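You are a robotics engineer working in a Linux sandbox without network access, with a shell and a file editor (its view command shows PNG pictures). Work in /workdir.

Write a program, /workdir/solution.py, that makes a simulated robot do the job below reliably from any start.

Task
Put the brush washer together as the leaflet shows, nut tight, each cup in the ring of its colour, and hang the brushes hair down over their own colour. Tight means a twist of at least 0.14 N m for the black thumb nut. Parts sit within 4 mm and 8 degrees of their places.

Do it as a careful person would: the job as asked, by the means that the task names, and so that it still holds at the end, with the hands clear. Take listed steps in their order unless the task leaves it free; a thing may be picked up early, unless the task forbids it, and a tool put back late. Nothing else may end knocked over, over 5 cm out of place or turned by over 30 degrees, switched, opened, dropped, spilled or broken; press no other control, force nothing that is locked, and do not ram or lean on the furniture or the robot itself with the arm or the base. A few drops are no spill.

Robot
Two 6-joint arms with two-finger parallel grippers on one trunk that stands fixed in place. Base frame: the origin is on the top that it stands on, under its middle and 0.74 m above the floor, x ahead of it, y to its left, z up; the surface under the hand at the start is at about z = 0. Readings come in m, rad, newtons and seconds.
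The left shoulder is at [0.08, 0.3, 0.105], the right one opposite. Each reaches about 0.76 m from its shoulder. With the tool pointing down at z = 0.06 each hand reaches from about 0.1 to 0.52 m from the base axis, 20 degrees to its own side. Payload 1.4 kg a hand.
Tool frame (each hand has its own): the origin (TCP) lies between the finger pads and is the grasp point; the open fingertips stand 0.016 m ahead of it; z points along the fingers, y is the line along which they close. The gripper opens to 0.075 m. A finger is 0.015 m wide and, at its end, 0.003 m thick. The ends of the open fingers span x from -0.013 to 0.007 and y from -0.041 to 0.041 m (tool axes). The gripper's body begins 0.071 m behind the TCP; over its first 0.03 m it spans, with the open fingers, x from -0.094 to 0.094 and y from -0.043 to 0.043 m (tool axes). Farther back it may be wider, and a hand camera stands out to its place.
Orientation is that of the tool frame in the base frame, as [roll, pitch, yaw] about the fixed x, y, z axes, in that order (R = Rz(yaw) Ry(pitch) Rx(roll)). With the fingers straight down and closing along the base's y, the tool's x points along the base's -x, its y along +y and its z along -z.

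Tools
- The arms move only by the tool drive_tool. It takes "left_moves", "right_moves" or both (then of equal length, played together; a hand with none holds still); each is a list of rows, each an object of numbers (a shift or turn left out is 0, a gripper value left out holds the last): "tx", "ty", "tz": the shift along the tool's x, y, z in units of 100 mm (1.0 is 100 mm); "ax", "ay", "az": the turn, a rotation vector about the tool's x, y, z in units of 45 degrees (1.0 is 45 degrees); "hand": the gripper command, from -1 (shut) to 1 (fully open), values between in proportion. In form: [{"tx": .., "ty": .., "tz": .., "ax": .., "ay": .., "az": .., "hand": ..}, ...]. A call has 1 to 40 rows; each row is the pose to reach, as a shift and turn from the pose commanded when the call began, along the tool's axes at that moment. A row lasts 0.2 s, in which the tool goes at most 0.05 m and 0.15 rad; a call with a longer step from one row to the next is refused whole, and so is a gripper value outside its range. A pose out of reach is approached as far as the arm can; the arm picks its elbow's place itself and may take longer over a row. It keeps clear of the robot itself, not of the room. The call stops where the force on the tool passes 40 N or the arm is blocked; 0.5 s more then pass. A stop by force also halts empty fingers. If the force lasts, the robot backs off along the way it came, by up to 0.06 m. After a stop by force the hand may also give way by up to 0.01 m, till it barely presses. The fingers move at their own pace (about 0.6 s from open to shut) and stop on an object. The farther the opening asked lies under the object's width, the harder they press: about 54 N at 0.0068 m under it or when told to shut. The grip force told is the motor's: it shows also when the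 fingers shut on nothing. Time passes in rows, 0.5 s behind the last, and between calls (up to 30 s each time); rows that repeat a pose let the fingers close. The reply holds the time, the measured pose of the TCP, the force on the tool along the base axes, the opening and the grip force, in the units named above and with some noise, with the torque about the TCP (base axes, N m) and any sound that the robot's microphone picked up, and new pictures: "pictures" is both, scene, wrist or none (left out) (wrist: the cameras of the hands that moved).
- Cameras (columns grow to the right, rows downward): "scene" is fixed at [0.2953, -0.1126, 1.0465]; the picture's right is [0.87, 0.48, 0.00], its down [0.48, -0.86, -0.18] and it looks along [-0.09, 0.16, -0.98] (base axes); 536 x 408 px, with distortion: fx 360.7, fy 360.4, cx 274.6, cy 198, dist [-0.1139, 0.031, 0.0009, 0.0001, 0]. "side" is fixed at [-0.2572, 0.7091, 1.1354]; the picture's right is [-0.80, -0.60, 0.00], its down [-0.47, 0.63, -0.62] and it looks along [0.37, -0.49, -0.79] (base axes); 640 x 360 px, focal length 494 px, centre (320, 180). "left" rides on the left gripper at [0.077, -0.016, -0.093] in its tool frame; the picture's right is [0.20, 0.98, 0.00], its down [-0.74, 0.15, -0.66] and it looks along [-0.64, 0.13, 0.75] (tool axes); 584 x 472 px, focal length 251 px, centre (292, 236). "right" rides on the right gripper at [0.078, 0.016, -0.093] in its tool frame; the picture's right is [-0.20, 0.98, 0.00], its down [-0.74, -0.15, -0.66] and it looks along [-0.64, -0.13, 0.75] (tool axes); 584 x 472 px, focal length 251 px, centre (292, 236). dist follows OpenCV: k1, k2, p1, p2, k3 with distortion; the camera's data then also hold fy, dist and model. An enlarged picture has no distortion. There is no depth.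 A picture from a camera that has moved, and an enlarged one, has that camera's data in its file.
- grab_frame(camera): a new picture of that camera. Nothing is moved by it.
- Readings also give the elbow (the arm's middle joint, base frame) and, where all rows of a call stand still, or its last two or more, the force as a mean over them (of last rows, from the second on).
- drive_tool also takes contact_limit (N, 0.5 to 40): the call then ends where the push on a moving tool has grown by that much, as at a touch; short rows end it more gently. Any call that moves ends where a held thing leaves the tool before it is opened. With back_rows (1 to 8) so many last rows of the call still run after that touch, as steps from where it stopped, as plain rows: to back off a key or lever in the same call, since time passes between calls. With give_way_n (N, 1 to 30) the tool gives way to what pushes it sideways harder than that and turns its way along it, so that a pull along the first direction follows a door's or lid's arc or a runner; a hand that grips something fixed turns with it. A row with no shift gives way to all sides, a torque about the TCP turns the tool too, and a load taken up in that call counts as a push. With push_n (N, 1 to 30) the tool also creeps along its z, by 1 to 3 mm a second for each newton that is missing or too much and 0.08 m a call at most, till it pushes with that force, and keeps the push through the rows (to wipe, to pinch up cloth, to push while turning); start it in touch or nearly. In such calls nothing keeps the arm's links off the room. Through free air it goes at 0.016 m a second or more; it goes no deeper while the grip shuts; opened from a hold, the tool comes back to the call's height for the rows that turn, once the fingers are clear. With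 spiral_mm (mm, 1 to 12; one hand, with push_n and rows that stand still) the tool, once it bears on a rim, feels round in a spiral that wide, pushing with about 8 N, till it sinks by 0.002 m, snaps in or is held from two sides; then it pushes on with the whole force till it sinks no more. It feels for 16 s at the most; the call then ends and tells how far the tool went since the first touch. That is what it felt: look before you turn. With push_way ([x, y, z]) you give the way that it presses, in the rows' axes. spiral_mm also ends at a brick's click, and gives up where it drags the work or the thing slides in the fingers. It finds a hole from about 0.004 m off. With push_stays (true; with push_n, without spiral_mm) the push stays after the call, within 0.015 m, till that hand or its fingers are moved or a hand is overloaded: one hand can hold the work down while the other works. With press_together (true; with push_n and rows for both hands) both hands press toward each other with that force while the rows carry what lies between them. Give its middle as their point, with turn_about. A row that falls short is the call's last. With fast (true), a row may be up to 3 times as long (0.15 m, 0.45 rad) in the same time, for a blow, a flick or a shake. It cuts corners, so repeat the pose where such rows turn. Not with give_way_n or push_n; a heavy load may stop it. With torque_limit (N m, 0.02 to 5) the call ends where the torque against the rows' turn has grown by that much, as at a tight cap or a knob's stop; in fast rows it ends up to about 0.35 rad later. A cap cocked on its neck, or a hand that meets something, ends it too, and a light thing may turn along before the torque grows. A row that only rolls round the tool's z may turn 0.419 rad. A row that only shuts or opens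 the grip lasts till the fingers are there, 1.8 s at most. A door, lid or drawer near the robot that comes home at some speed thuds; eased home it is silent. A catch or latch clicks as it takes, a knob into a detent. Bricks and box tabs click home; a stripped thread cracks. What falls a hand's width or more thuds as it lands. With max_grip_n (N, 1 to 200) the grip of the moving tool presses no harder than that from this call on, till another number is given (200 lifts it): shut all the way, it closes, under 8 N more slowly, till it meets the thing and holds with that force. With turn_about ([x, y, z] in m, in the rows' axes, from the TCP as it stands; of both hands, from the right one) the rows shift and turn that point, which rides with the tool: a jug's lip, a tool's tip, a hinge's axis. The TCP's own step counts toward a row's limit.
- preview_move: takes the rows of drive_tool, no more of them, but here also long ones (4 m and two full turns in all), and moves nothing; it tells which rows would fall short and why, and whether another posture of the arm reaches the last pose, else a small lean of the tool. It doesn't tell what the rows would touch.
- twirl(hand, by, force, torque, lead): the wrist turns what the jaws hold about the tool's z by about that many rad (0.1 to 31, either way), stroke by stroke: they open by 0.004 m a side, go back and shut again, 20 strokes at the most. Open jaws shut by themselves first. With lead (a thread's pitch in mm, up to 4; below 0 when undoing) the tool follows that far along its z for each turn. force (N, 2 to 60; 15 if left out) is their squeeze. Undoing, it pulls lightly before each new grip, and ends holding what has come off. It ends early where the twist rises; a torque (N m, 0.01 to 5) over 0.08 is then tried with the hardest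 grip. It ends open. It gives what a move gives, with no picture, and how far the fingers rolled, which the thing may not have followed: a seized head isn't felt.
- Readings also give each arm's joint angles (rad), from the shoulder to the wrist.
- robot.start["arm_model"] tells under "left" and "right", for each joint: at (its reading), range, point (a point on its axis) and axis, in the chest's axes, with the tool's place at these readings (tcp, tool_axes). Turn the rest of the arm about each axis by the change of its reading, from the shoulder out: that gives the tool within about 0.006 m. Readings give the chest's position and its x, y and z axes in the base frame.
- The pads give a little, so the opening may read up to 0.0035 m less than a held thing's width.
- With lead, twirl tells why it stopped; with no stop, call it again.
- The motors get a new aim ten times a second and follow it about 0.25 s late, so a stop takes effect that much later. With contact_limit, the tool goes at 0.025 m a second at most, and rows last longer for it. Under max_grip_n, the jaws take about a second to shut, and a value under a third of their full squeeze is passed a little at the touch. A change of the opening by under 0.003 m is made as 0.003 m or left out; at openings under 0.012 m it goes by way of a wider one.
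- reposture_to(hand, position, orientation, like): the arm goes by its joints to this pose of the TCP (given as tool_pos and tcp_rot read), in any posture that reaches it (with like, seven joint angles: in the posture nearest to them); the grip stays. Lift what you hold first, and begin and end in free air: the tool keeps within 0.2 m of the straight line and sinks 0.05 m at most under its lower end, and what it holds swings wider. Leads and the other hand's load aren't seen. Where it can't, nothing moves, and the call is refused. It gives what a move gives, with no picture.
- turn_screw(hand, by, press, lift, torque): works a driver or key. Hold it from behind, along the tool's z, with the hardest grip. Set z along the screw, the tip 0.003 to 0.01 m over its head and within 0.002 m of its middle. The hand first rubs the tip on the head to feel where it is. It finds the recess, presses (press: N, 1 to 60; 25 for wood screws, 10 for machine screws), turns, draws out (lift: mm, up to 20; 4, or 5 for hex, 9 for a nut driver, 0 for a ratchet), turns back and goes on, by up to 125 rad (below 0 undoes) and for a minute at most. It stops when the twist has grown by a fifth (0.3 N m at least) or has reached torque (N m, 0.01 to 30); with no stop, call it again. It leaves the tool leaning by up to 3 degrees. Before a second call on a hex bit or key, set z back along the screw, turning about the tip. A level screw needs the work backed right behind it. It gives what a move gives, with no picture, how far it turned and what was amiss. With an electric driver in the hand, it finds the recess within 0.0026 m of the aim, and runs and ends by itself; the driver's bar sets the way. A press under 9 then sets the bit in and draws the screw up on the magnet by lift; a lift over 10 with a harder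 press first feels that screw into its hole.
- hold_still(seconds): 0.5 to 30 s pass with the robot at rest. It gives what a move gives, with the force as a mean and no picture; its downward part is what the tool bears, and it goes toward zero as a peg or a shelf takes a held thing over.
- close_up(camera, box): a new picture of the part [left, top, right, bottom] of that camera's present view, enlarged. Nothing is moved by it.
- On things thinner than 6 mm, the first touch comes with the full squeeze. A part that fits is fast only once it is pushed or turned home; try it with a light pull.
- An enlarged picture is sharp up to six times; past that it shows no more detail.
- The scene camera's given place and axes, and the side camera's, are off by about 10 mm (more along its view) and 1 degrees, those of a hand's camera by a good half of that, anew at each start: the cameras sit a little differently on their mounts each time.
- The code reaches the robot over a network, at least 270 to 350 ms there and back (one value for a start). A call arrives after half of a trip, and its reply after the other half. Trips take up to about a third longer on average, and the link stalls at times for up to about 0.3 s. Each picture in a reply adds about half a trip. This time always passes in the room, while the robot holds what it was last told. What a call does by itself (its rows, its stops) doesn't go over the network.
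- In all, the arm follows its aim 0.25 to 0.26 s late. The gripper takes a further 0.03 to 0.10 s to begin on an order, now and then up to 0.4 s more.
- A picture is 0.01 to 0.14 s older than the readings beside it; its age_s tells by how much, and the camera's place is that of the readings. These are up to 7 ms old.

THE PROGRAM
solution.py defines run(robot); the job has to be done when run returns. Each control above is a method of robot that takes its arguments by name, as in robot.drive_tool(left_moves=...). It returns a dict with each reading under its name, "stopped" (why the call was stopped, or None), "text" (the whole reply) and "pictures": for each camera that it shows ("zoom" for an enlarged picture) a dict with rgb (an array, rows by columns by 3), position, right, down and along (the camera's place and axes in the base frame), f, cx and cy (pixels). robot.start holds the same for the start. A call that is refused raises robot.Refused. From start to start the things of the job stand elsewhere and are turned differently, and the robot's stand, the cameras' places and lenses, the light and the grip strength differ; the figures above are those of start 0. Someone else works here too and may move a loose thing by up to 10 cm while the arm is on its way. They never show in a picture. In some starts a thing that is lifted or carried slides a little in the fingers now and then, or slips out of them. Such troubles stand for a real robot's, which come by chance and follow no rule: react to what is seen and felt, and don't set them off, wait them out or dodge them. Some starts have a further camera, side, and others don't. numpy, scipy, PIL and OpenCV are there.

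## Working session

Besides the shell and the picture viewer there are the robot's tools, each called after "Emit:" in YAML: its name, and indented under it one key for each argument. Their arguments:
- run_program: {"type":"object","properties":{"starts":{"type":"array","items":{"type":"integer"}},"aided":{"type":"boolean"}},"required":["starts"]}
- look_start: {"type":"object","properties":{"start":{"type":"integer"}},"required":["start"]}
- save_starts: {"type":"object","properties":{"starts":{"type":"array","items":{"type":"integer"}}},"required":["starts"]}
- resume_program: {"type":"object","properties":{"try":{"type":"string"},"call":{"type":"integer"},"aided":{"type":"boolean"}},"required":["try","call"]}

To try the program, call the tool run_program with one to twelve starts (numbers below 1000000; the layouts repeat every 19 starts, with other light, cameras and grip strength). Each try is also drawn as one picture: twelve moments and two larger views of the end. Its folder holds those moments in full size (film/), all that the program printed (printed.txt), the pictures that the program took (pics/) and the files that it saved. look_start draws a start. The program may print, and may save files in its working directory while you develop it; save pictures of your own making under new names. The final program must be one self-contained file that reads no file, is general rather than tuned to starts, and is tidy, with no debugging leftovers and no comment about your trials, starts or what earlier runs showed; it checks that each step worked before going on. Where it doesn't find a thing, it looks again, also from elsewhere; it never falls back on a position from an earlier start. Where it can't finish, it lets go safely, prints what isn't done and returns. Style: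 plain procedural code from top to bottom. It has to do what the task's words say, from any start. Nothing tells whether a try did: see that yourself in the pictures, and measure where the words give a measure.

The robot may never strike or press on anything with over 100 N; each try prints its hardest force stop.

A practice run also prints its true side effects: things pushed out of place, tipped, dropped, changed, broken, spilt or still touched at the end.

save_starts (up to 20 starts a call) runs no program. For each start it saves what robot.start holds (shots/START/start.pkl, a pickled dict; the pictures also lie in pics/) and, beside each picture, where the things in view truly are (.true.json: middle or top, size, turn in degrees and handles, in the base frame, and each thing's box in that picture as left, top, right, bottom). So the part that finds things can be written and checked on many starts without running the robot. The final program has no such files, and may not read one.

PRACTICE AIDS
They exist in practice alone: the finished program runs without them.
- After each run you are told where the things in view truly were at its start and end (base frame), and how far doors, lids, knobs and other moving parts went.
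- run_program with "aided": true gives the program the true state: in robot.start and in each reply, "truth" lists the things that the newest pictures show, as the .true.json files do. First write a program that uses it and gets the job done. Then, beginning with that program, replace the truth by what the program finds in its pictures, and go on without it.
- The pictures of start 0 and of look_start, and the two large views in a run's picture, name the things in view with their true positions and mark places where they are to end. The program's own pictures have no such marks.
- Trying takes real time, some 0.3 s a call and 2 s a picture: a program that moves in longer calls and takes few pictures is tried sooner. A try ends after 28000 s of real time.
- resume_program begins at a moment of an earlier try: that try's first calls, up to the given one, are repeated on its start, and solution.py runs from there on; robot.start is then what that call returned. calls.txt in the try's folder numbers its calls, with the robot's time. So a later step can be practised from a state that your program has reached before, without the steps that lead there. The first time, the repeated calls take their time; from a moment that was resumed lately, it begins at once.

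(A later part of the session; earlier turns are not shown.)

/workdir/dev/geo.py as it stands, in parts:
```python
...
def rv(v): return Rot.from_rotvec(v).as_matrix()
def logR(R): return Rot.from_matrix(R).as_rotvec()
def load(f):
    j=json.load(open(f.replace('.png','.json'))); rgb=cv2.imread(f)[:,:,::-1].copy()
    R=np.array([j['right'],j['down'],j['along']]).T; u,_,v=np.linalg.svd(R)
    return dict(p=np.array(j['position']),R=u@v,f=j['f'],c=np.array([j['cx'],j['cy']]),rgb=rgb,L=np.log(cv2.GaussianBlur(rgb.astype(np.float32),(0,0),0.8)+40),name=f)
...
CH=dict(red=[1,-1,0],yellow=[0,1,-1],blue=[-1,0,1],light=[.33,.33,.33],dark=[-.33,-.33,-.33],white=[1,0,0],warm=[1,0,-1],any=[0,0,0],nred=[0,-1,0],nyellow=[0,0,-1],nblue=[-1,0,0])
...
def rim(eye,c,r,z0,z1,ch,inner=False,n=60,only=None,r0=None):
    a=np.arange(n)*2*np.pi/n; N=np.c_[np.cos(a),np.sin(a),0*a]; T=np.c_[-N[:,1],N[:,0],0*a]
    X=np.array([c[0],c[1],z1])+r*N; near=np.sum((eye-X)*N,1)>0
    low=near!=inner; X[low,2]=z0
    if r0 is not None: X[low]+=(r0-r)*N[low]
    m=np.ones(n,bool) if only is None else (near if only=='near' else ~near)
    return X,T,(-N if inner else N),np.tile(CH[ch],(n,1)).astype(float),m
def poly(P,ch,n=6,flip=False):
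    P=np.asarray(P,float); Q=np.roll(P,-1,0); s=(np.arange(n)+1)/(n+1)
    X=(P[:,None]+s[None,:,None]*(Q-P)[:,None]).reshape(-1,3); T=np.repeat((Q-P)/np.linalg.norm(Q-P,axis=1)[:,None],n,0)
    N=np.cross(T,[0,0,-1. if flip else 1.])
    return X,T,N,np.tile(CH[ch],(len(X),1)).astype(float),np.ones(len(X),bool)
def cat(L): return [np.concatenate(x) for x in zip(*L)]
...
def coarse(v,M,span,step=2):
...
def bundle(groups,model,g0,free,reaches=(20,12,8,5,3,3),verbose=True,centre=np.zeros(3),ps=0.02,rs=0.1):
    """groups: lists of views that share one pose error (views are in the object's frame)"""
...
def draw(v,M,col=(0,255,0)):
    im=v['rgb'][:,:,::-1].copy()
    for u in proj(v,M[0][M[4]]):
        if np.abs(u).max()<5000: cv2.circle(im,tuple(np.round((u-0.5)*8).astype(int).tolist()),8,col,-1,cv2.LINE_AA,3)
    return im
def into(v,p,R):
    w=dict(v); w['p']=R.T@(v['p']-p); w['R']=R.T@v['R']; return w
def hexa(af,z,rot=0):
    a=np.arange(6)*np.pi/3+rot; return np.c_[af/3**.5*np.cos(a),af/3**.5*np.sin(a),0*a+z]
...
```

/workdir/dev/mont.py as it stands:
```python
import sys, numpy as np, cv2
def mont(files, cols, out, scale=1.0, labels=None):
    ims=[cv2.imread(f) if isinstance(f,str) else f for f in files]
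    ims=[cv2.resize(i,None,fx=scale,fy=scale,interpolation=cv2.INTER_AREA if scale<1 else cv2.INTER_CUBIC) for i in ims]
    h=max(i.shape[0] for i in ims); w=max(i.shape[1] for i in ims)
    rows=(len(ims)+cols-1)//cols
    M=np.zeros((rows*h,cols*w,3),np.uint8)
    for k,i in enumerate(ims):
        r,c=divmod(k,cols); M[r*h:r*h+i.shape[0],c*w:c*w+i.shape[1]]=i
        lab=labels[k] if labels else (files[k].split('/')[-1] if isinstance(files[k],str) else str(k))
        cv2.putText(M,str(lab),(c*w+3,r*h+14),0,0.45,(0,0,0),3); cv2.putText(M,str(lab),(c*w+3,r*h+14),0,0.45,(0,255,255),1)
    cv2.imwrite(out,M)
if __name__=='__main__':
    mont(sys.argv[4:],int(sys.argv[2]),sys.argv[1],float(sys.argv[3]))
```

Emit:
run_program:
  starts: [0]

```text
start 0: the program ran to its end; ended at 155 s after 112 calls; force stops 0; side effects: none; picture: runs/005_start0/film.png
truly, at the start (base frame, m): brush washer base middle [0.306, 0.1, 0.018], turned -93.0 degrees; blue rinsing cup middle [0.41, -0.17, 0.023], turned 78.0 degrees; rinsing grid middle [0.192, -0.039, 0.027], turned -84.0 degrees; blue ringed brush middle [0.305, 0.317, 0.022], turned -83.0 degrees; blue ringed brush middle [0.293, 0.409, 0.022], turned -83.0 degrees; red rinsing cup middle [0.474, -0.075, 0.023], turned -148.0 degrees; rinsing grid middle [0.289, -0.131, 0.027], turned 5.0 degrees; red ringed brush middle [0.312, 0.255, 0.022], turned -83.0 degrees; red ringed brush middle [0.297, 0.378, 0.022], turned -83.0 degrees; yellow rinsing cup middle [0.153, -0.136, 0.023], turned 59.0 degrees; rinsing grid middle [0.487, -0.177, 0.027], turned 164.0 degrees; yellow ringed brush middle [0.308, 0.286, 0.022], turned -83.0 degrees; yellow ringed brush middle [0.301, 0.348, 0.022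], turned -83.0 degrees; hexagonal post middle [0.447, 0.224, 0.008], turned 84.0 degrees; three-armed hanger middle [0.501, 0.397, 0.01], turned -130.0 degrees; black thumb nut middle [0.144, 0.182, 0.008], turned -5.0 degrees
truly, at the end (base frame, m): brush washer base middle [0.306, 0.1, 0.018], turned -93.0 degrees; blue rinsing cup middle [0.41, -0.17, 0.023], turned 78.0 degrees; rinsing grid middle [0.192, -0.039, 0.027], turned -84.0 degrees; blue ringed brush middle [0.305, 0.317, 0.022], turned -83.0 degrees; blue ringed brush middle [0.293, 0.409, 0.022], turned -83.0 degrees; red rinsing cup middle [0.474, -0.075, 0.023], turned -148.0 degrees; rinsing grid middle [0.289, -0.131, 0.027], turned 5.0 degrees; red ringed brush middle [0.312, 0.255, 0.022], turned -83.0 degrees; red ringed brush middle [0.297, 0.378, 0.022], turned -83.0 degrees; yellow rinsing cup middle [0.153, -0.136, 0.023], turned 59.0 degrees; rinsing grid middle [0.487, -0.177, 0.027], turned 164.0 degrees; yellow ringed brush middle [0.308, 0.286, 0.022], turned -83.0 degrees; yellow ringed brush middle [0.301, 0.348, 0.022], turned -83.0 degrees; hexagonal post middle [0.447, 0.224, 0.008], turned 84.0 degrees; three-armed hanger middle [0.501, 0.397, 0.01], turned -130.0 degrees; black thumb nut middle [0.144, 0.182, 0.008], turned -5.0 degrees
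.5 -0.3  0.3] q err mrad [ 6.  7. -5. -8.  7. -7.] dq [-1. -1.  1.  1. -1.  1.] None
100.3 left cmd [0.13 0.19 0.04] err mm [39.9  4.7 50.1] q err mrad [ 174.  203. -286.  153.  102. -222.] dq [-1. -1.  1. -1. -1.  1.] None
103.2 left cmd [0.2  0.2  0.14] err mm [33.8 20.3 47.9] q err mrad [ 164.  187. -321.  217.   89. -218.] dq [ 1.  1. -1.  1.  1. -1.] None
104.9 right cmd [ 0.27 -0.14  0.11] err mm [ 1.4 -0.3  1. ] q err mrad [ -2.   5. -10.   7.  -3.   1.] dq [ 1. -1.  1. -1.  1.  1.] None
107.5 right cmd [ 0.25  -0.14   0.085] err mm [1.4 0.3 0.8] q err mrad [-5.  9. -9.  4.  5. -4.] dq [ 1. -1.  1. -1. -1.  1.] None
110.0 right cmd [ 0.36 -0.19  0.1 ] err mm [-3.4 -1.7 -0.8] q err mrad [ 1. -7.  9.  5. -2.  3.] dq [-1.  1. -1. -1.  1. -1.] None
113.6 right cmd [ 0.3  -0.1   0.22] err mm [ 2.  -1.1 -4.8] q err mrad [-4. 12.  2.  1. -6.  8.] dq [ 1. -1. -1. -1.  1. -1.] None
114.6 left cmd [0.33 0.14 0.15] err mm [-81.3  77.8  41.2] q err mrad [  65. -455.  331.   52.   49.  151.] dq [ 1.  1. -1.  1.  1. -1.] None
120.3 left cmd [0.33 0.14 0.15] err mm [-81.7  78.3  38.6] q err mrad [ 162. -417.  226.  106.   40.  251.] dq [ 1. -1.  1. -1.  1. -1.] None
124.1 left cmd [0.33 0.14 0.15] err mm [-91.8  78.2  37.8] q err mrad [  411.  -480.   301.    95.    38. -2406.] dq [-1.  1. -1.  1. -1.  1.] None
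128.0 left cmd [0.33 0.14 0.15] err mm [-92.1  69.4  35.8] q err mrad [  229.  -666.   519.    59.    40. -1373.] dq [ 1.  1. -1.  1. -1. -1.] None
131.8 left cmd [0.33 0.14 0.15] err mm [-88.6  62.3  35.4] q err mrad [  71. -506.  307.  106.   42. -262.] dq [ 1. -1.  1. -1.  1. -1.] None
137.5 left cmd [0.33 0.14 0.15] err mm [-92.4  64.   33.1] q err mrad [  67. -499.  399.   21.   50. -272.] dq [-1.  1. -1.  1. -1.  1.] None
0.0
140.5 left cmd [0.33 0.14 0.15] err mm [-92.   63.7  33.4] q err mrad [  65. -499.  397.   21.   50. -273.] dq [-1.  0.  0.  1.  1. -1.] None
0.0111
143.5 left cmd [0.33 0.14 0.15] err mm [-91.7  64.1  33.4] q err mrad [  65. -499.  397.   21.   52. -273.] dq [-1.  0.  0.  1.  1. -1.] None
0.02
146.4 left cmd [0.33 0.14 0.15] err mm [-91.6  64.3  33.4] q err mrad [  67. -499.  397.   21.   52. -268.] dq [-1.  0.  0.  1.  1. -1.] None
0.03
149.9 left cmd [0.33 0.14 0.15] err mm [-91.5  64.5  33.4] q err mrad [  69. -499.  397.   21.   52. -268.] dq [-1.  0.  0.  1.  1. -1.] None
0.054
152.9 left cmd [0.33 0.14 0.15] err mm [-91.3  64.3  33.1] q err mrad [  67. -495.  397.   21.   52. -268.] dq [-1.  0.  0.  1.  1. -1.] None
0.075
```

```bash
cd /workdir; ls runs/005*/pics | grep -v json | tr '\n' ' '; cut -c1-220 runs/005*/printed.txt | head -48
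```

```text
000_left.png 000_right.png 000_scene.png 000_side.png 053_left.png 054_zoom.png 057_left.png 058_zoom.png 060_left.png 061_zoom.png 064_left.png 065_zoom.png 068_left.png 069_zoom.png 071_left.png 072_zoom.png 075_left.png 077_left.png 078_zoom.png 082_right.png 083_zoom.png 085_right.png 086_zoom.png 088_right.png 089_zoom.png 094_right.png 095_zoom.png 099_right.png 100_zoom.png 104_right.png 105_zoom.png 108_right.png 109_zoom.png 113_right.png 114_zoom.png 118_left.png 121_left.png 124_left.png 128_left.png 131_left.png 135_left.png left [-0.007   0.442   1.326   1.384  -0.0048 -0.009 ] [-0.0078  0.4402  1.3287  1.3827 -0.0057 -0.0094] [0.0003 0.0004 0.    ]
right [0.009  0.456  1.286  1.428  0.0048 0.009 ] [0.0088 0.4566 1.284  1.4289 0.0058 0.0082] [-0.0002 -0.0001 -0.0002]
sync left 1.1 [ 0.6 -0.2  2. ] None
sync right 2.4 [0.9 0.6 1.1] None
left from 0.035 [ 8. 14.  7.  9.  2.  8.] [ 7.2 14.8  4.4 11.   2.4  9.9]
left from -0.035 [ -3. -14.   2. -10.  -8.  -4.] [ -2.2 -13.7   2.2 -10.6  -8.6  -3. ]
left creep -4 [ -3. -11.   2.  -7.  -5.  -6.] [-4.3 -9.9  0.1 -6.7 -5.  -5.3]
left creep -8 [ -3. -11.  -0.  -9. -10.  -6.] [ -3.5 -10.4  -0.4  -8.5  -9.8  -4.5]
left creep -12 [-10. -11.  -0.  -9.  -8. -11.] [ -9.7 -11.2  -1.1  -8.9  -8.3 -10.4]
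left creep -16 [-13. -12.  -4. -12. -13. -14.] [-13.5 -11.6  -4.4 -13.2 -13.5 -12.8]
left creep -20 [-13. -12.  -9. -19. -17. -14.] [-14.2 -12.4  -9.5 -18.1 -17.3 -14.3]
left creep -24 [-22. -16. -16. -21. -18. -21.] [-21.1 -15.9 -14.7 -22.  -18.7 -20.5]
left creep -28 [-24. -18. -21. -24. -22. -21.] [-23.1 -16.1 -22.4 -23.9 -22.  -20.2]
left creep -32 [-30. -18. -30. -26. -24. -28.] [-29.6 -18.  -30.6 -26.6 -23.8 -27.9]
left dither 0.02 [ 1. -0. -0.  2. -1.  1.]
left dither2 0.02 [ 3.  2. -0.  0. -1. -2.]
left dither -0.02 [ 3.  3.  2.  2. -1.  0.]
left dither2 -0.02 [-1.  5. -0.  3.  1. -4.]
left hold [-1.  3. -0.  3.  1. -6.]
right from 0.035 [-3. 12. 10.  3.  6. -5.] [-3.5 11.5 10.5  3.8  6.7 -6.3]
right from -0.035 [  1. -16.  -2.  -7.  -4.  -1.] [  1.9 -14.2  -2.7  -7.1  -5.4  -0.4]
right creep -4 [ -4. -11.  -2.  -3.  -4.  -1.] [ -4.4 -10.   -2.3  -2.8  -3.8  -1.2]
right creep -8 [ -6. -11.  -4.  -7.  -6.  -3.] [ -5.3 -10.   -4.2  -6.6  -6.2  -4.2]
right creep -12 [ -8. -11.  -9.  -7.  -8.  -7.] [-8.3 -9.9 -9.9 -7.1 -6.5 -7.3]
right creep -16 [-11. -11.  -9. -17. -13. -12.] [-11.3 -10.4 -10.2 -16.5 -12.2 -11.7]
right creep -20 [-15. -11. -11. -17. -16. -15.] [-15.2 -11.9  -9.7 -19.1 -16.4 -17.6]
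right creep -24 [-20. -12. -16. -19. -16. -21.] [-19.7 -12.6 -17.4 -18.8 -16.8 -21.3]
right creep -28 [-25. -16. -23. -21. -23. -28.] [-24.2 -16.3 -24.2 -19.5 -23.  -27. ]
right creep -32 [-29. -25. -23. -30. -29. -31.] [-28.7 -24.4 -24.5 -28.6 -29.7 -29.9]
right dither 0.02 [-3.  2.  5. -2. -1. -0.]
right dither2 0.02 [ 1. -2.  5.  0.  3. -0.]
right dither -0.02 [-1.  2.  3. -2.  1. -1.]
right dither2 -0.02 [-1. -2.  2.  0. -2. -3.]
right hold [-1. -2. -0.  0. -2. -3.]
74.3 left cmd [0.49 0.39 0.05] err mm [ 0.8 -0.9  5.1] q err mrad [ -5. -15.   3.  -3.   4.  -3.] dq [ 1.  1.  1. -1. -1.  1.] None
78.5 left cmd [0.47  0.42  0.085] err mm [-0.6  1.2  1.7] q err mrad [ 5. -4. -0. -0. -5. -2.] dq [-1.  1. -1.  1.  1.  1.] None
81.5 left cmd [0.44 0.2  0.08] err mm [-0.1  1.  -5.3] q err mrad [ 3. 15.  0.  2. -4.  7.] dq [-1. -1.  1. -1. -1. -1.] None
84.4 left cmd [0.29 0.32 0.12] err mm [ 0.7 -0.3 -0.1] q err mrad [ -0.  14. -11.   7.  -2.   1.] dq [ 1. -1.  1.  1.  1.  1.] None
90.6 left cmd [0.31 0.27 0.12] err mm [-2.1 -0.9  0.2] q err mrad [-5. -4.  4.  2.  2.  6.] dq [ 1.  1. -1. -1.  1. -1.] None
93.0 left cmd [0.3  0.23 0.07] err mm [ 0.5 -1.4  2.4] q err mrad [  3.  -7.  -3.  -0. -11.   5.] dq [-1.  1.  1. -1.  1. -1.] None
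98.4 left cmd [0.2  0.2  0.12] err mm [ 3.5 -0.3  0.3] q err mrad [ 6.  7. -5. -8.  7. -7.] dq [-1. -1.  1.  1. -1.  1.] None
100.3 left cmd [0.13 0.19 0.04] err mm [39.9  4.7 50.1] q err mrad [ 174.  203. -286.  153.  102. -222.] dq [-1. -1.  1. -1. -1.  1.] None
103.2 left cmd [0.2  0.2  0.14] err mm [33.8 20.3 47.9] q err mrad [ 164.  187. -321.  217.   89. -218.] dq [ 1.  1. -1.  1.  1. -1.] None
104.9 right cmd [ 0.27 -0.14  0.11] err mm [ 1.4 -0.3  1. ] q err mrad [ -2.   5. -10.   7.  -3.   1.] dq [ 1. -1.  1. -1.  1.  1.] None
107.5 right cmd [ 0.25  -0.14   0.085] err mm [1.4 0.3 0.8] q err mrad [-5.  9. -9.  4.  5. -4.] dq [ 1. -1.  1. -1. -1.  1.] None
110.0 right cmd [ 0.36 -0.19  0.1 ] err mm [-3.4 -1.7 -0.8] q err mrad [ 1. -7.  9.  5. -2.  3.] dq [-1.  1. -1. -1.  1. -1.] None
113.6 right cmd [ 0.3  -0.1   0.22] err mm [ 2.  -1.1 -4.8] q err mrad [-4. 12.  2.  1. -6.  8.] dq [ 1. -1. -1. -1.  1. -1.] None
114.6 left cmd [0.33 0.14 0.15] err mm [-81.3  77.8  41.2] q err mrad [  65. -455.  331.   52.   49.  151.] dq [ 1.  1. -1.  1.  1. -1.] None
```

```bash
cd /workdir; python3 - <<'E'
import pickle
L=pickle.load(open('runs/005_start0/log.pkl','rb'))
seen=set()
for e in L:
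    if e[0]=='play':
        r=e[3]
        extra=[l for l in r['text'].split('\n') if not any(l.startswith(k) for k in ('clock','left_','right_','chest'))]
        if extra and r['clock']>60: print(r['clock'],extra,[k for k in r if not any(k.startswith(x) for x in ('clock','left_','right_','chest'))])
E
P=runs/005_start0/pics; python3 dev/mont.py view/a.png 4 0.8 $P/054_zoom.png $P/058_zoom.png $P/061_zoom.png $P/065_zoom.png $P/069_zoom.png $P/072_zoom.png $P/083_zoom.png $P/086_zoom.png $P/089_zoom.png $P/094_right.png $P/118_left.png $P/121_left.png
```

```text
62.7 ["right joints allow a turn about the tool's z of: [1.92, -2.269]"] ['stopped', 'text', "right joints allow a turn about the tool's z of"]
66.5 ["right joints allow a turn about the tool's z of: [1.92, -2.269]"] ['stopped', 'text', "right joints allow a turn about the tool's z of"]
74.3 ["left joints allow a turn about the tool's z of: [2.094, -2.094]"] ['stopped', 'text', "left joints allow a turn about the tool's z of"]
78.5 ["left joints allow a turn about the tool's z of: [0.524, -3.491]"] ['stopped', 'text', "left joints allow a turn about the tool's z of"]
81.5 ["left joints allow a turn about the tool's z of: [0.873, -3.142]"] ['stopped', 'text', "left joints allow a turn about the tool's z of"]
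84.4 ["left joints allow a turn about the tool's z of: [0.698, -3.665]"] ['stopped', 'text', "left joints allow a turn about the tool's z of"]
90.6 ["left joints allow a turn about the tool's z of: [3.665, -0.698]"] ['stopped', 'text', "left joints allow a turn about the tool's z of"]
93.0 ["left joints allow a turn about the tool's z of: [4.014, -0.175]"] ['stopped', 'text', "left joints allow a turn about the tool's z of"]
98.4 ["left joints allow a turn about the tool's z of: [1.92, -2.618]"] ['stopped', 'text', "left joints allow a turn about the tool's z of"]
100.3 ["left hand out of reach, approached as far as the arm can: row 3 (row 3: the arm would meet the robot's body; short by 0.007 m and 0.052 rad)", "left joints allow a turn about the tool's z of: [1.571, 0.0]"] ['stopped', 'text', 'left hand out of reach, approached as far as the arm can', "left joints allow a turn about the tool's z of"]
103.2 ["left joints allow a turn about the tool's z of: [1.396, -1.571]"] ['stopped', 'text', "left joints allow a turn about the tool's z of"]
104.9 ["right joints allow a turn about the tool's z of: [1.745, -2.443]"] ['stopped', 'text', "right joints allow a turn about the tool's z of"]
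107.5 ["right joints allow a turn about the tool's z of: [1.745, -2.618]"] ['stopped', 'text', "right joints allow a turn about the tool's z of"]
110.0 ["right joints allow a turn about the tool's z of: [2.094, -2.094]"] ['stopped', 'text', "right joints allow a turn about the tool's z of"]
113.6 ["right joints allow a turn about the tool's z of: [2.793, -1.571]"] ['stopped', 'text', "right joints allow a turn about the tool's z of"]
114.6 ['left hand out of reach, approached as far as the arm can: row 1 (row 1: joint 4 at its end (1 is at the shoulder); short by 0.015 m and 0.052 rad)', "left joints allow a turn about the tool's z of: [1.047, -1.222]"] ['stopped', 'text', 'left hand out of reach, approached as far as the arm can', "left joints allow a turn about the tool's z of"]
120.3 ["left joints allow a turn about the tool's z of: [0.0, 0.0]"] ['stopped', 'text', "left joints allow a turn about the tool's z of"]
124.1 ['left hand out of reach, approached as far as the arm can: row 3 (row 3: joint 4 at its end (1 is at the shoulder); short by 0.006 m and 0.122 rad)', "left joints allow a turn about the tool's z of: [2.793, -0.175]"] ['stopped', 'text', 'left hand out of reach, approached as far as the arm can', "left joints allow a turn about the tool's z of"]
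128.0 ['left hand out of reach, approached as far as the arm can: row 4 (row 4: joint 4 at its end (1 is at the shoulder); short by 0.003 m and 0.122 rad)', "left joints allow a turn about the tool's z of: [3.491, -0.175]"] ['stopped', 'text', 'left hand out of reach, approached as far as the arm can', "left joints allow a turn about the tool's z of"]
131.8 ['left hand out of reach, approached as far as the arm can: row 3 (row 3: joint 4 at its end (1 is at the shoulder); short by 0.002 m and 0.052 rad)', "left joints allow a turn about the tool's z of: [4.189, 0.0]"] ['stopped', 'text', 'left hand out of reach, approached as far as the arm can', "left joints allow a turn about the tool's z of"]
137.5 ["left joints allow a turn about the tool's z of: [2.618, -1.571]"] ['stopped', 'text', "left joints allow a turn about the tool's z of"]
140.5 ["left joints allow a turn about the tool's z of: [2.618, -1.571]"] ['stopped', 'text', "left joints allow a turn about the tool's z of"]
143.5 ["left joints allow a turn about the tool's z of: [2.618, -1.571]"] ['stopped', 'text', "left joints allow a turn about the tool's z of"]
146.4 ["left joints allow a turn about the tool's z of: [2.618, -1.571]"] ['stopped', 'text', "left joints allow a turn about the tool's z of"]
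149.9 ["left joints allow a turn about the tool's z of: [2.618, -1.571]"] ['stopped', 'text', "left joints allow a turn about the tool's z of"]
152.9 ["left joints allow a turn about the tool's z of: [2.618, -1.571]"] ['stopped', 'text', "left joints allow a turn about the tool's z of"]
```

View /workdir/view/a.png

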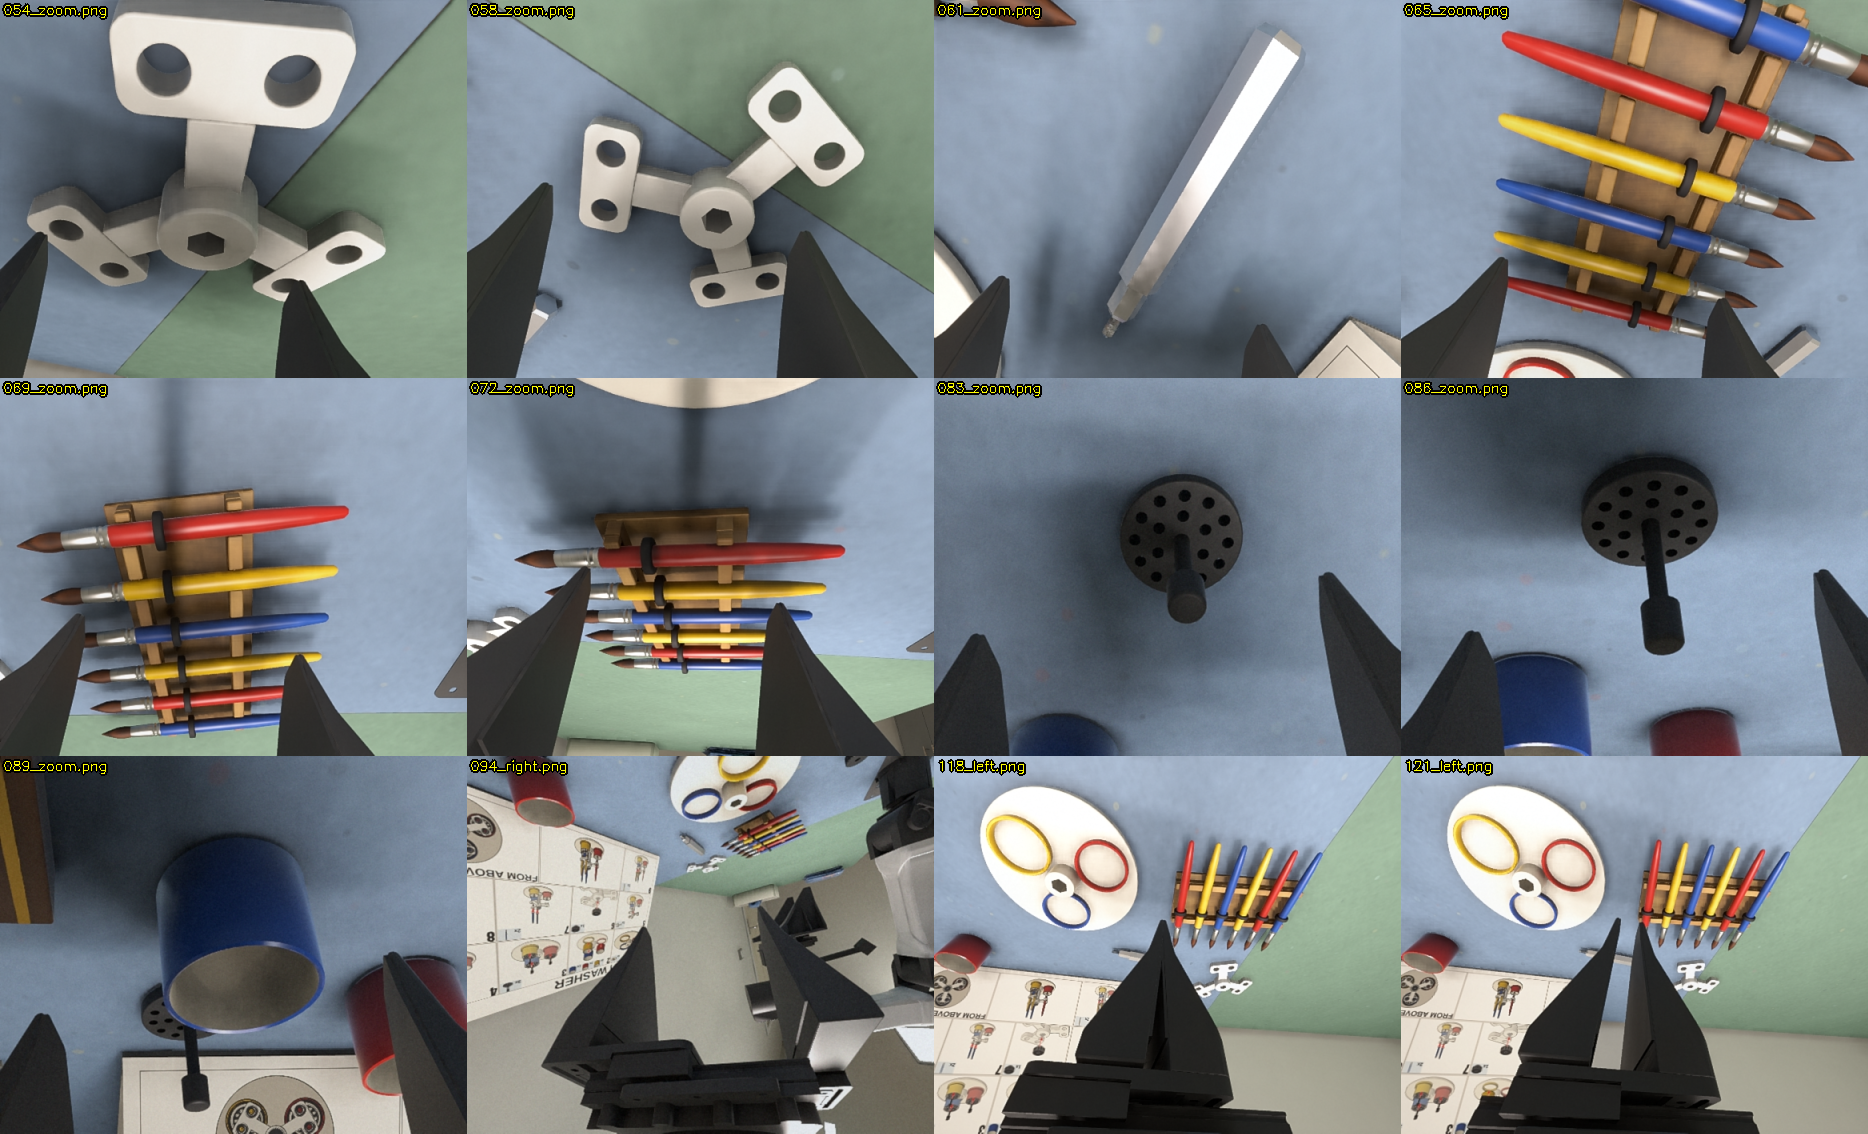

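```bash
cd /workdir/dev; cat >> geo.py <<'E'
def flank(eye,prof,ch,n=5):
    """side outlines of a body of revolution about z; prof: [(z,r),...]"""
    prof=np.array(prof,float); out=[]
    a0=np.arctan2(eye[1],eye[0]); D=np.hypot(eye[0],eye[1])
    for (z0,r0),(z1,r1) in zip(prof,prof[1:]):
        s=(np.arange(n)+.5)/n; z=z0+s*(z1-z0); r=r0+s*(r1-r0); k=(r1-r0)/(z1-z0)
        c=(r+k*(eye[2]-z))/D
        for sg in (-1,1):
            a=a0+sg*np.arccos(np.clip(c,-1,1)); E=np.c_[np.cos(a),np.sin(a),0*a]
            out.append((E*r[:,None]+np.outer(z,[0,0,1]),k*E+[0,0,1],E-[0,0,k],np.tile(CH[ch],(n,1)).astype(float),np.abs(c)<0.95))
    return cat(out)
def seg(a,b,N,ch,n=6,ok=True):
    a,b=np.array(a,float),np.array(b,float); s=(np.arange(n)+1)/(n+1)
    return a+s[:,None]*(b-a),np.tile(b-a,(n,1))/np.linalg.norm(b-a),np.tile(np.array(N,float),(n,1)),np.tile(CH[ch],(n,1)).astype(float),np.full(n,ok)
def tf(M,R,p): return [M[0]@R.T+p,M[1]@R.T,M[2]@R.T,M[3],M[4]]
def hanger(g,eye):
    L=[poly(hexa(g['af'],g['hub'],g['hrot']),'dark'),rim(eye,(0,0),g['rh'],g['hub'],g['hub'],'any',only='far')]
    for k in range(3):
        R=rv([0,0,k*2*np.pi/3]); e=R.T@eye; t=g['t']; M=[]
        for s in (-1,1):
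            M.append(rim(e,(g['d'],s*g['s']),g['r'],t,t,'dark',n=20))
            M.append(seg([g['d']-.007,s*g['wy'],t],[g['d']+.007,s*g['wy'],t],[0,s,0],'white',ok=s*e[1]<g['wy']))
            M.append(seg([g['d']+s*g['wx'],-.018,t],[g['d']+s*g['wx'],.018,t],[s,0,0],'white',10,ok=s*(e[0]-g['d'])<g['wx']))
            M.append(seg([.02,s*g['aw'],g['at']],[.038,s*g['aw'],g['at']],[0,s,0],'white',ok=s*e[1]<g['aw']))
        L.append(tf(cat(M),R,0))
    return cat(L)
GH=dict(af=.0134,hub=.02,hrot=0.,rh=.016,t=.009,d=.052,s=.014,r=.0065,wy=.026,wx=.012,aw=.008,at=.008)
def brush(g,eye):
    h=[(g['fe'],g['r1']),(g['z0']-.002,g['r1'])]; h2=[(g['z1']+.002,g['r1']),(.10,g['r2']),(.125,g['r3']),(.145,g['r4']),(.165,g['r5'])]
    L=[flank(eye,h,g['ch']),flank(eye,h2,g['ch']),flank(eye,[(g['z0']+.001,g['rr']),(g['z1']-.001,g['rr'])],'dark',3),
       flank(eye,[(0.001,g['h0']),(.008,g['h1']),(.015,g['h2']),(g['he'],g['h3'])],'warm'),flank(eye,[(g['he']+.001,g['f0']),(g['fe']-.005,g['f1'])],'any')]
    a0=np.arctan2(eye[1],eye[0])
    for z,r,ch,sg in ((g['fe'],g['r1'],g['ch'],-1),(g['he'],g['h3'],'warm',1),(g['z0'],g['r1'] if eye[2]<g['z0'] else g['rr']-.0005,'dark',-1),(g['z1'],g['r1'] if eye[2]>g['z1'] else g['rr']-.0005,'dark',1)):
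        a=a0+np.linspace(-.7,.7,5); E=np.c_[np.cos(a),np.sin(a),0*a]
        L.append((E*r+[0,0,z],np.c_[-E[:,1],E[:,0],0*a],np.tile([0,0,sg*1.],(5,1)),np.tile(CH[ch],(5,1)).astype(float),np.ones(5,bool)))
    t=np.array([-np.sin(a0),np.cos(a0),0])
    L.append(seg(-.0005*t+[0,0,g['L']],.0005*t+[0,0,g['L']],[0,0,1],g['ch'],6))
    return cat(L)
GBR=dict(fe=.048,r1=.0055,z0=.068,z1=.074,r2=.0055,r3=.005,r4=.004,r5=.003,rr=.0095,h0=.0005,h1=.003,h2=.0045,he=.023,h3=.004,f0=.004,f1=.005,L=.17)
def cup(g,eye):
    return cat([rim(eye,(0,0),g['ri'],g['h'],g['h'],'n'+g['ch'],True),rim(eye,(0,0),g['ro'],g['z0'],g['h']-.0005,g['ch'],r0=g['r0']),flank(eye,[(.002,g['r0']),(.043,g['ro'])],g['ch'],10),rim(eye,(0,0),g['rf'],g['zf'],g['zf'],'any',only='far')])
GC=dict(ri=.025,ro=.027,h=.045,z0=0.,r0=.027,rf=.025,zf=.003)
def grid(g,eye):
    return cat([rim(eye,(0,0),g['R'],0,g['t'],'dark'),flank(eye,[(g['k0']+.001,g['rk']),(g['h']-.001,g['rk'])],'dark'),rim(eye,(0,0),g['rk']-.0003,g['h'],g['h'],'dark',n=24,only='far'),flank(eye,[(.025,g['rs']),(.038,g['rs'])],'dark'),rim(eye,(0,0),g['rk']-.0003,g['k0'],g['k0'],'dark',n=24,only='near')])
GG=dict(R=.022,t=.005,k0=.042,rk=.006,h=.054,rs=.003)
def post(g,eye):
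    L=[]
    for af,z0,z1 in ((.016,g['c0'],g['sh']),(g['af2'],g['sh']+.002,g['c1'])):
        P=hexa(af,0)
        for k in range(6):
            n0=(P[k]+P[k-1]);n1=P[k]+P[(k+1)%6]; a=n0@(eye-P[k])>0; b=n1@(eye-P[k])>0
            L.append(seg(P[k]+[0,0,z0],P[k]+[0,0,z1],P[k]*100 if a!=b else n1*100-n0*100,'any' if a and b else 'warm',12,ok=a or b))
    for af,z,sg in ((.016,g['c0'],-1),(.016,g['sh'],1),(g['af2'],g['c1'],1),(g['af0'],0,-1),(g['af3'],g['top'],1)):
        P=hexa(af,z)
        for k in range(6):
            n=P[k]+P[k-1]; n[2]=0; n/=np.linalg.norm(n); d=eye-P[k]
            L.append(seg(P[k],P[k-1],[0,0,sg],'any',4,ok=n@d/np.linalg.norm(d)>.3))
    L.append(flank(eye,[(g['top']+.002,g['rs']),(.124,g['rs'])],'any'))
    a0=np.arctan2(eye[1],eye[0]);t=np.array([-np.sin(a0),np.cos(a0),0])
    L.append(seg(-.001*t+[0,0,g['L']],.001*t+[0,0,g['L']],[0,0,1],'any',4))
    return cat(L)
GP=dict(c0=.002,sh=.092,af2=.013,c1=.11,af0=.013,af3=.01,top=.113,rs=.003,L=.126)
E
cat > g2.py <<'E'
from geo import *; from mont import mont
A='../runs/003_start0/pics/'; B='../runs/005_start0/pics/'
def fixl(v):
    if v['p'][2]>.9: return dict(v,p=v['p']+[.0113,.0034,-.0025],R=rv(np.radians([.8,-.42,1]))@v['R'])
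    return dict(v,p=v['p']+[.0128,.0055,-.005],R=rv(np.radians([2.3,2.1,1.65]))@v['R'])
def do(files,p0,R0,model,g0,free,fix=fixl,span=60,reaches=(12,8,6,4,3,3)):
    G=[[into(fix(load(f+'.png')),np.array(p0),R0) for f in g] for g in files]; H=[]
    for g in G:
        w=coarse(g[0],model(g0,g[0]['p']),span); H.append([dict(v,R=w['R']) for v in g])
    g,H=bundle(H,model,g0,free,reaches=reaches,ps=.003,rs=.02)
    for a,b in zip(G,H): print((b[0]['p']-a[0]['p'])*1000,np.degrees(logR(b[0]['R']@a[0]['R'].T)))
    return [draw(v,model(g,v['p'])) for h in H for v in h]
if __name__=='__main__':
    ims=do([[A+'023_zoom',A+'024_zoom'],[B+'054_zoom'],[B+'058_zoom'],[A+'048_zoom']],[.497,.4,0],rv([0,0,np.radians(-130+90-120)]),hanger,GH,['af','hrot','rh','t','s','r','wy','wx','aw','at'])
    a=np.radians(84); Rp=np.array([[np.sin(a),-np.cos(a),0],[0,0,1],[-np.cos(a),-np.sin(a),0]]).T
    ims+=do([[A+'012_zoom'],[A+'019_zoom',A+'018_zoom'],[B+'061_zoom']],np.array([.447,.224,.008])-.063*Rp[:,2],Rp,post,GP,['c0','sh','af2','c1','af0','af3','top','rs'],span=30)
    mont(ims,3,'../view/a.png')
E
time python3 g2.py
```

```text
{'af': 12.57, 'hrot': 1.6, 'rh': 16.39, 't': 9.72, 's': 14.99, 'r': 6.25, 'wy': 26.93, 'wx': 11.92, 'aw': 8.98, 'at': 9.47} med px 0.16
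[ 5.3049  0.5773 -1.3731] [ 2.2811 -1.8457 -0.4207]
[ 3.3969  0.9657 -0.199 ] [ 2.6112 -2.1828 -0.3588]
[ 6.319   8.3836 -3.3558] [ 1.666  -2.1247 -0.2826]
[ 4.7716 -7.0456 -4.3512] [ 0.3994  0.2112 -0.4181]
{'c0': 2.2, 'sh': 93.26, 'af2': 12.75, 'c1': 110.57, 'af0': 5.7, 'af3': 24.52, 'top': 111.11, 'rs': 2.85} med px 0.31
[ -0.0019   2.2752 -12.5303] [-4.2582 -1.8376 -1.3008]
[ -7.3783   0.4488 -19.5161] [-6.791  -3.1278  0.9686]
[ -5.0011  -8.0351 -16.5046] [-9.0283 -2.2294  0.9471]
real	0m25.706s
user	0m35.502s
sys	0m0.211s
```

View /workdir/view/a.png

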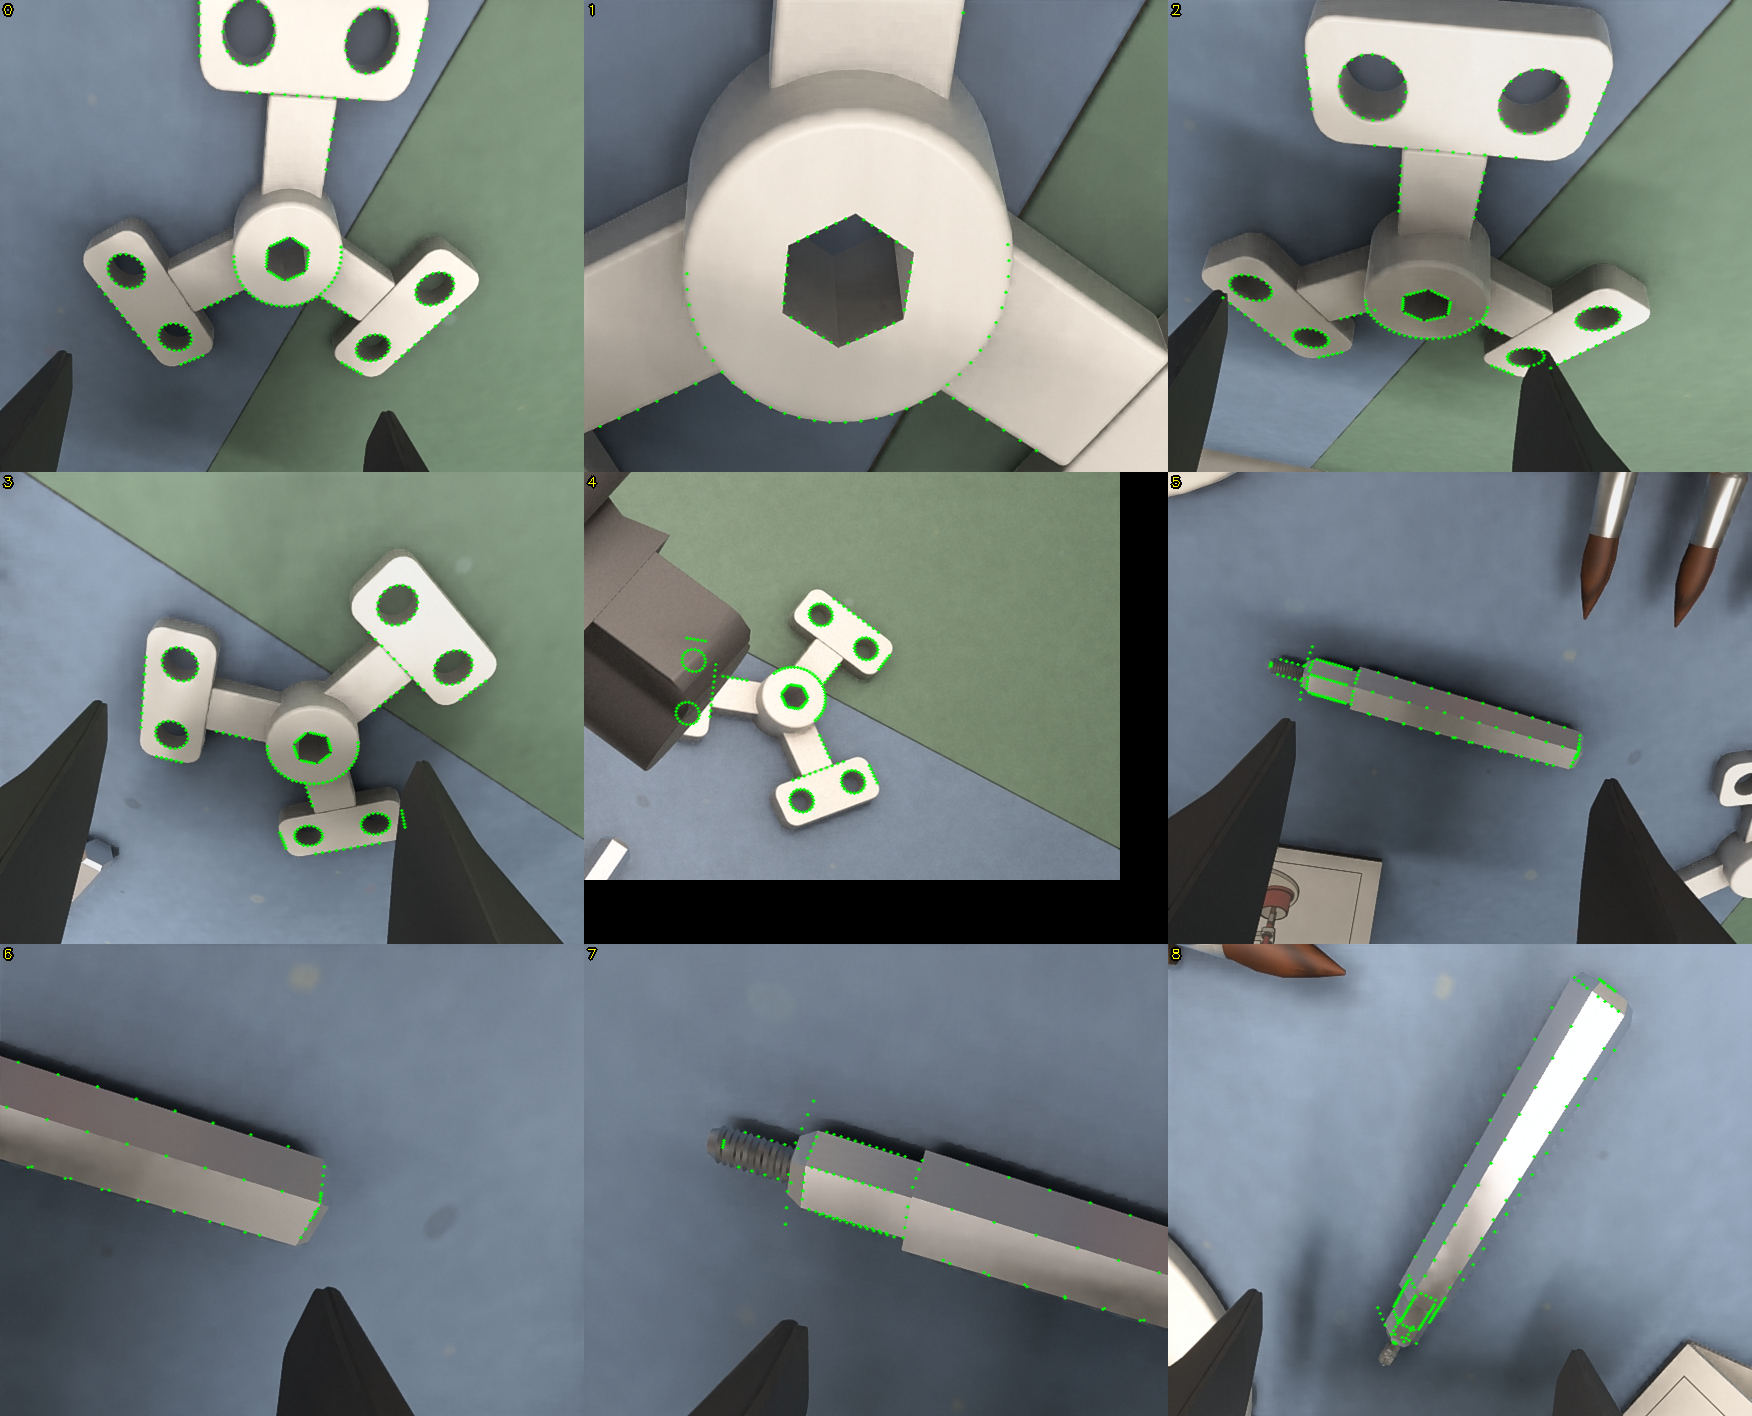

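```bash
cd /workdir/dev; cat > g3.py <<'E'
from g2 import *
a=fixl(load(A+'018_zoom.png')); b=fixl(load(A+'019_zoom.png'))
pts=[(b,(328,263),.013,'end'),(b,(321,259),.016,'c0'),(a,(325,253),.016,'sh'),(a,(221,222),.014,'c1'),(a,(207,226),.012,'top'),(a,(124,200),.008,'tip')]
X=[onz(v,u,z) for v,u,z,n in pts]; d=X[2]-X[1]; d/=np.linalg.norm(d); print(d,[round(1000*float((x-X[0])@d),1) for x in X],X)
GP.update(c0=.003,sh=.09,af2=.012,c1=.108,top=.111,af0=.012,af3=.009)
a=np.radians(84); Rp=np.array([[np.sin(a),-np.cos(a),0],[0,0,1],[-np.cos(a),-np.sin(a),0]]).T
def fix2(v): return dict(fixl(v),R=rv(np.radians([0,0.8,0]))@fixl(v)['R'])
ims=do([[A+'012_zoom'],[A+'019_zoom',A+'018_zoom'],[B+'061_zoom']],np.array([.447,.224,.008])-.063*Rp[:,2],Rp,post,GP,['c0','sh','af2','c1','top','rs'],span=30,fix=fix2,reaches=(6,5,4,3,3))[1:]
a=np.radians(7); Rb=np.array([[-np.sin(a),np.cos(a),0],[0,0,-1],[-np.cos(a),-np.sin(a),0]]).T
v=fixl(load(B+'069_zoom.png'))
pts=[(22,209),(78,205),(134,194),(192,191),(207,190),(436,166)]
X=[onz(v,u,.022) for u in pts]; d=X[-1]-X[0]; d/=np.linalg.norm(d); print(d,[round(1000*float((x-X[0])@d),1) for x in X],X[0],X[-1])
GBR.update(ch='red',he=.022,fe=.046,z0=.069,z1=.075)
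ims+=do([[B+'069_zoom'],[B+'072_zoom'],[A+'033_zoom']],np.array([.312,.255,.022])-.085*Rb[:,2],Rb,brush,GBR,['fe','r1','z0','z1','r2','r3','r4','r5','h0','h1','h2','he','h3','f0','f1','rr'],span=30,reaches=(8,6,5,4,3,3))
GC['ch']='blue'
ims+=do([[A+'041_zoom'],[B+'089_zoom']],[.41,-.17,0],np.eye(3),cup,GC,['ri','r0','z0'],fix=lambda v:v,span=80)
ims+=do([[B+'086_zoom'],[B+'083_zoom']],[.289,-.131,0],np.eye(3),grid,GG,['t','k0','rk','rs'],fix=lambda v:v,span=80)[:1]
mont(ims,3,'../view/a.png')
E
time python3 g3.py
```

```text
[-0.1039 -0.9946 -0.    ] [0.0, 3.4, 97.4, 113.6, 115.9, 129.3] [array([0.4555, 0.2938, 0.013 ]), array([0.4534, 0.2906, 0.016 ]), array([0.4436, 0.1971, 0.016 ]), array([0.443 , 0.1809, 0.014 ]), array([0.445 , 0.1784, 0.012 ]), array([0.4453, 0.1649, 0.008 ])]
{'c0': 2.94, 'sh': 92.21, 'af2': 12.12, 'c1': 110.2, 'top': 110.49, 'rs': 2.64} med px 0.19
[ 2.9952 -5.4831  9.4056] [ 1.7435  1.1392 -0.251 ]
[-5.7206 -4.5919  1.2043] [-0.9518 -0.3828  2.01  ]
[-1.7049 -4.8363  2.5425] [-1.3846 -0.5429  0.1765]
[-0.9906 -0.1369  0.    ] [0.0, 24.5, 49.6, 74.4, 80.8, 177.6] [0.4127 0.2747 0.022 ] [0.2368 0.2504 0.022 ]
{'fe': 45.21, 'r1': 5.19, 'z0': 68.3, 'z1': 73.38, 'r2': 5.34, 'r3': 5.29, 'r4': 4.55, 'r5': 3.02, 'h0': 1.68, 'h1': 3.91, 'h2': 4.59, 'he': 20.32, 'h3': 4.09, 'f0': 4.75, 'f1': 5.48, 'rr': 9.54} med px 0.17
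[0.3938 1.9859 3.5024] [2.1239 0.165  1.6961]
[4.1404 3.5704 5.3033] [ 0.3475 -0.0614  0.1916]
[ 0.2104 -0.5465 -3.6099] [2.202  1.2348 2.2775]
{'ri': 25.01, 'r0': 27.2, 'z0': 2.73} med px 0.28
[ 3.4778 -3.8783  6.2915] [ 0.4422  2.0687 -0.2868]
[-0.0267 -3.2974  6.6129] [ 0.4819  2.6928 -0.2257]
{'t': 8.18, 'k0': 39.68, 'rk': 5.95, 'rs': 2.91} med px 0.31
[-8.9561 -4.9088  3.7783] [ 0.0786  0.6798 -1.5175]
[ 1.2411 -4.1947  8.8218] [-0.292   1.7392 -0.6677]
real	0m15.365s
user	0m22.865s
sys	0m0.168s
```

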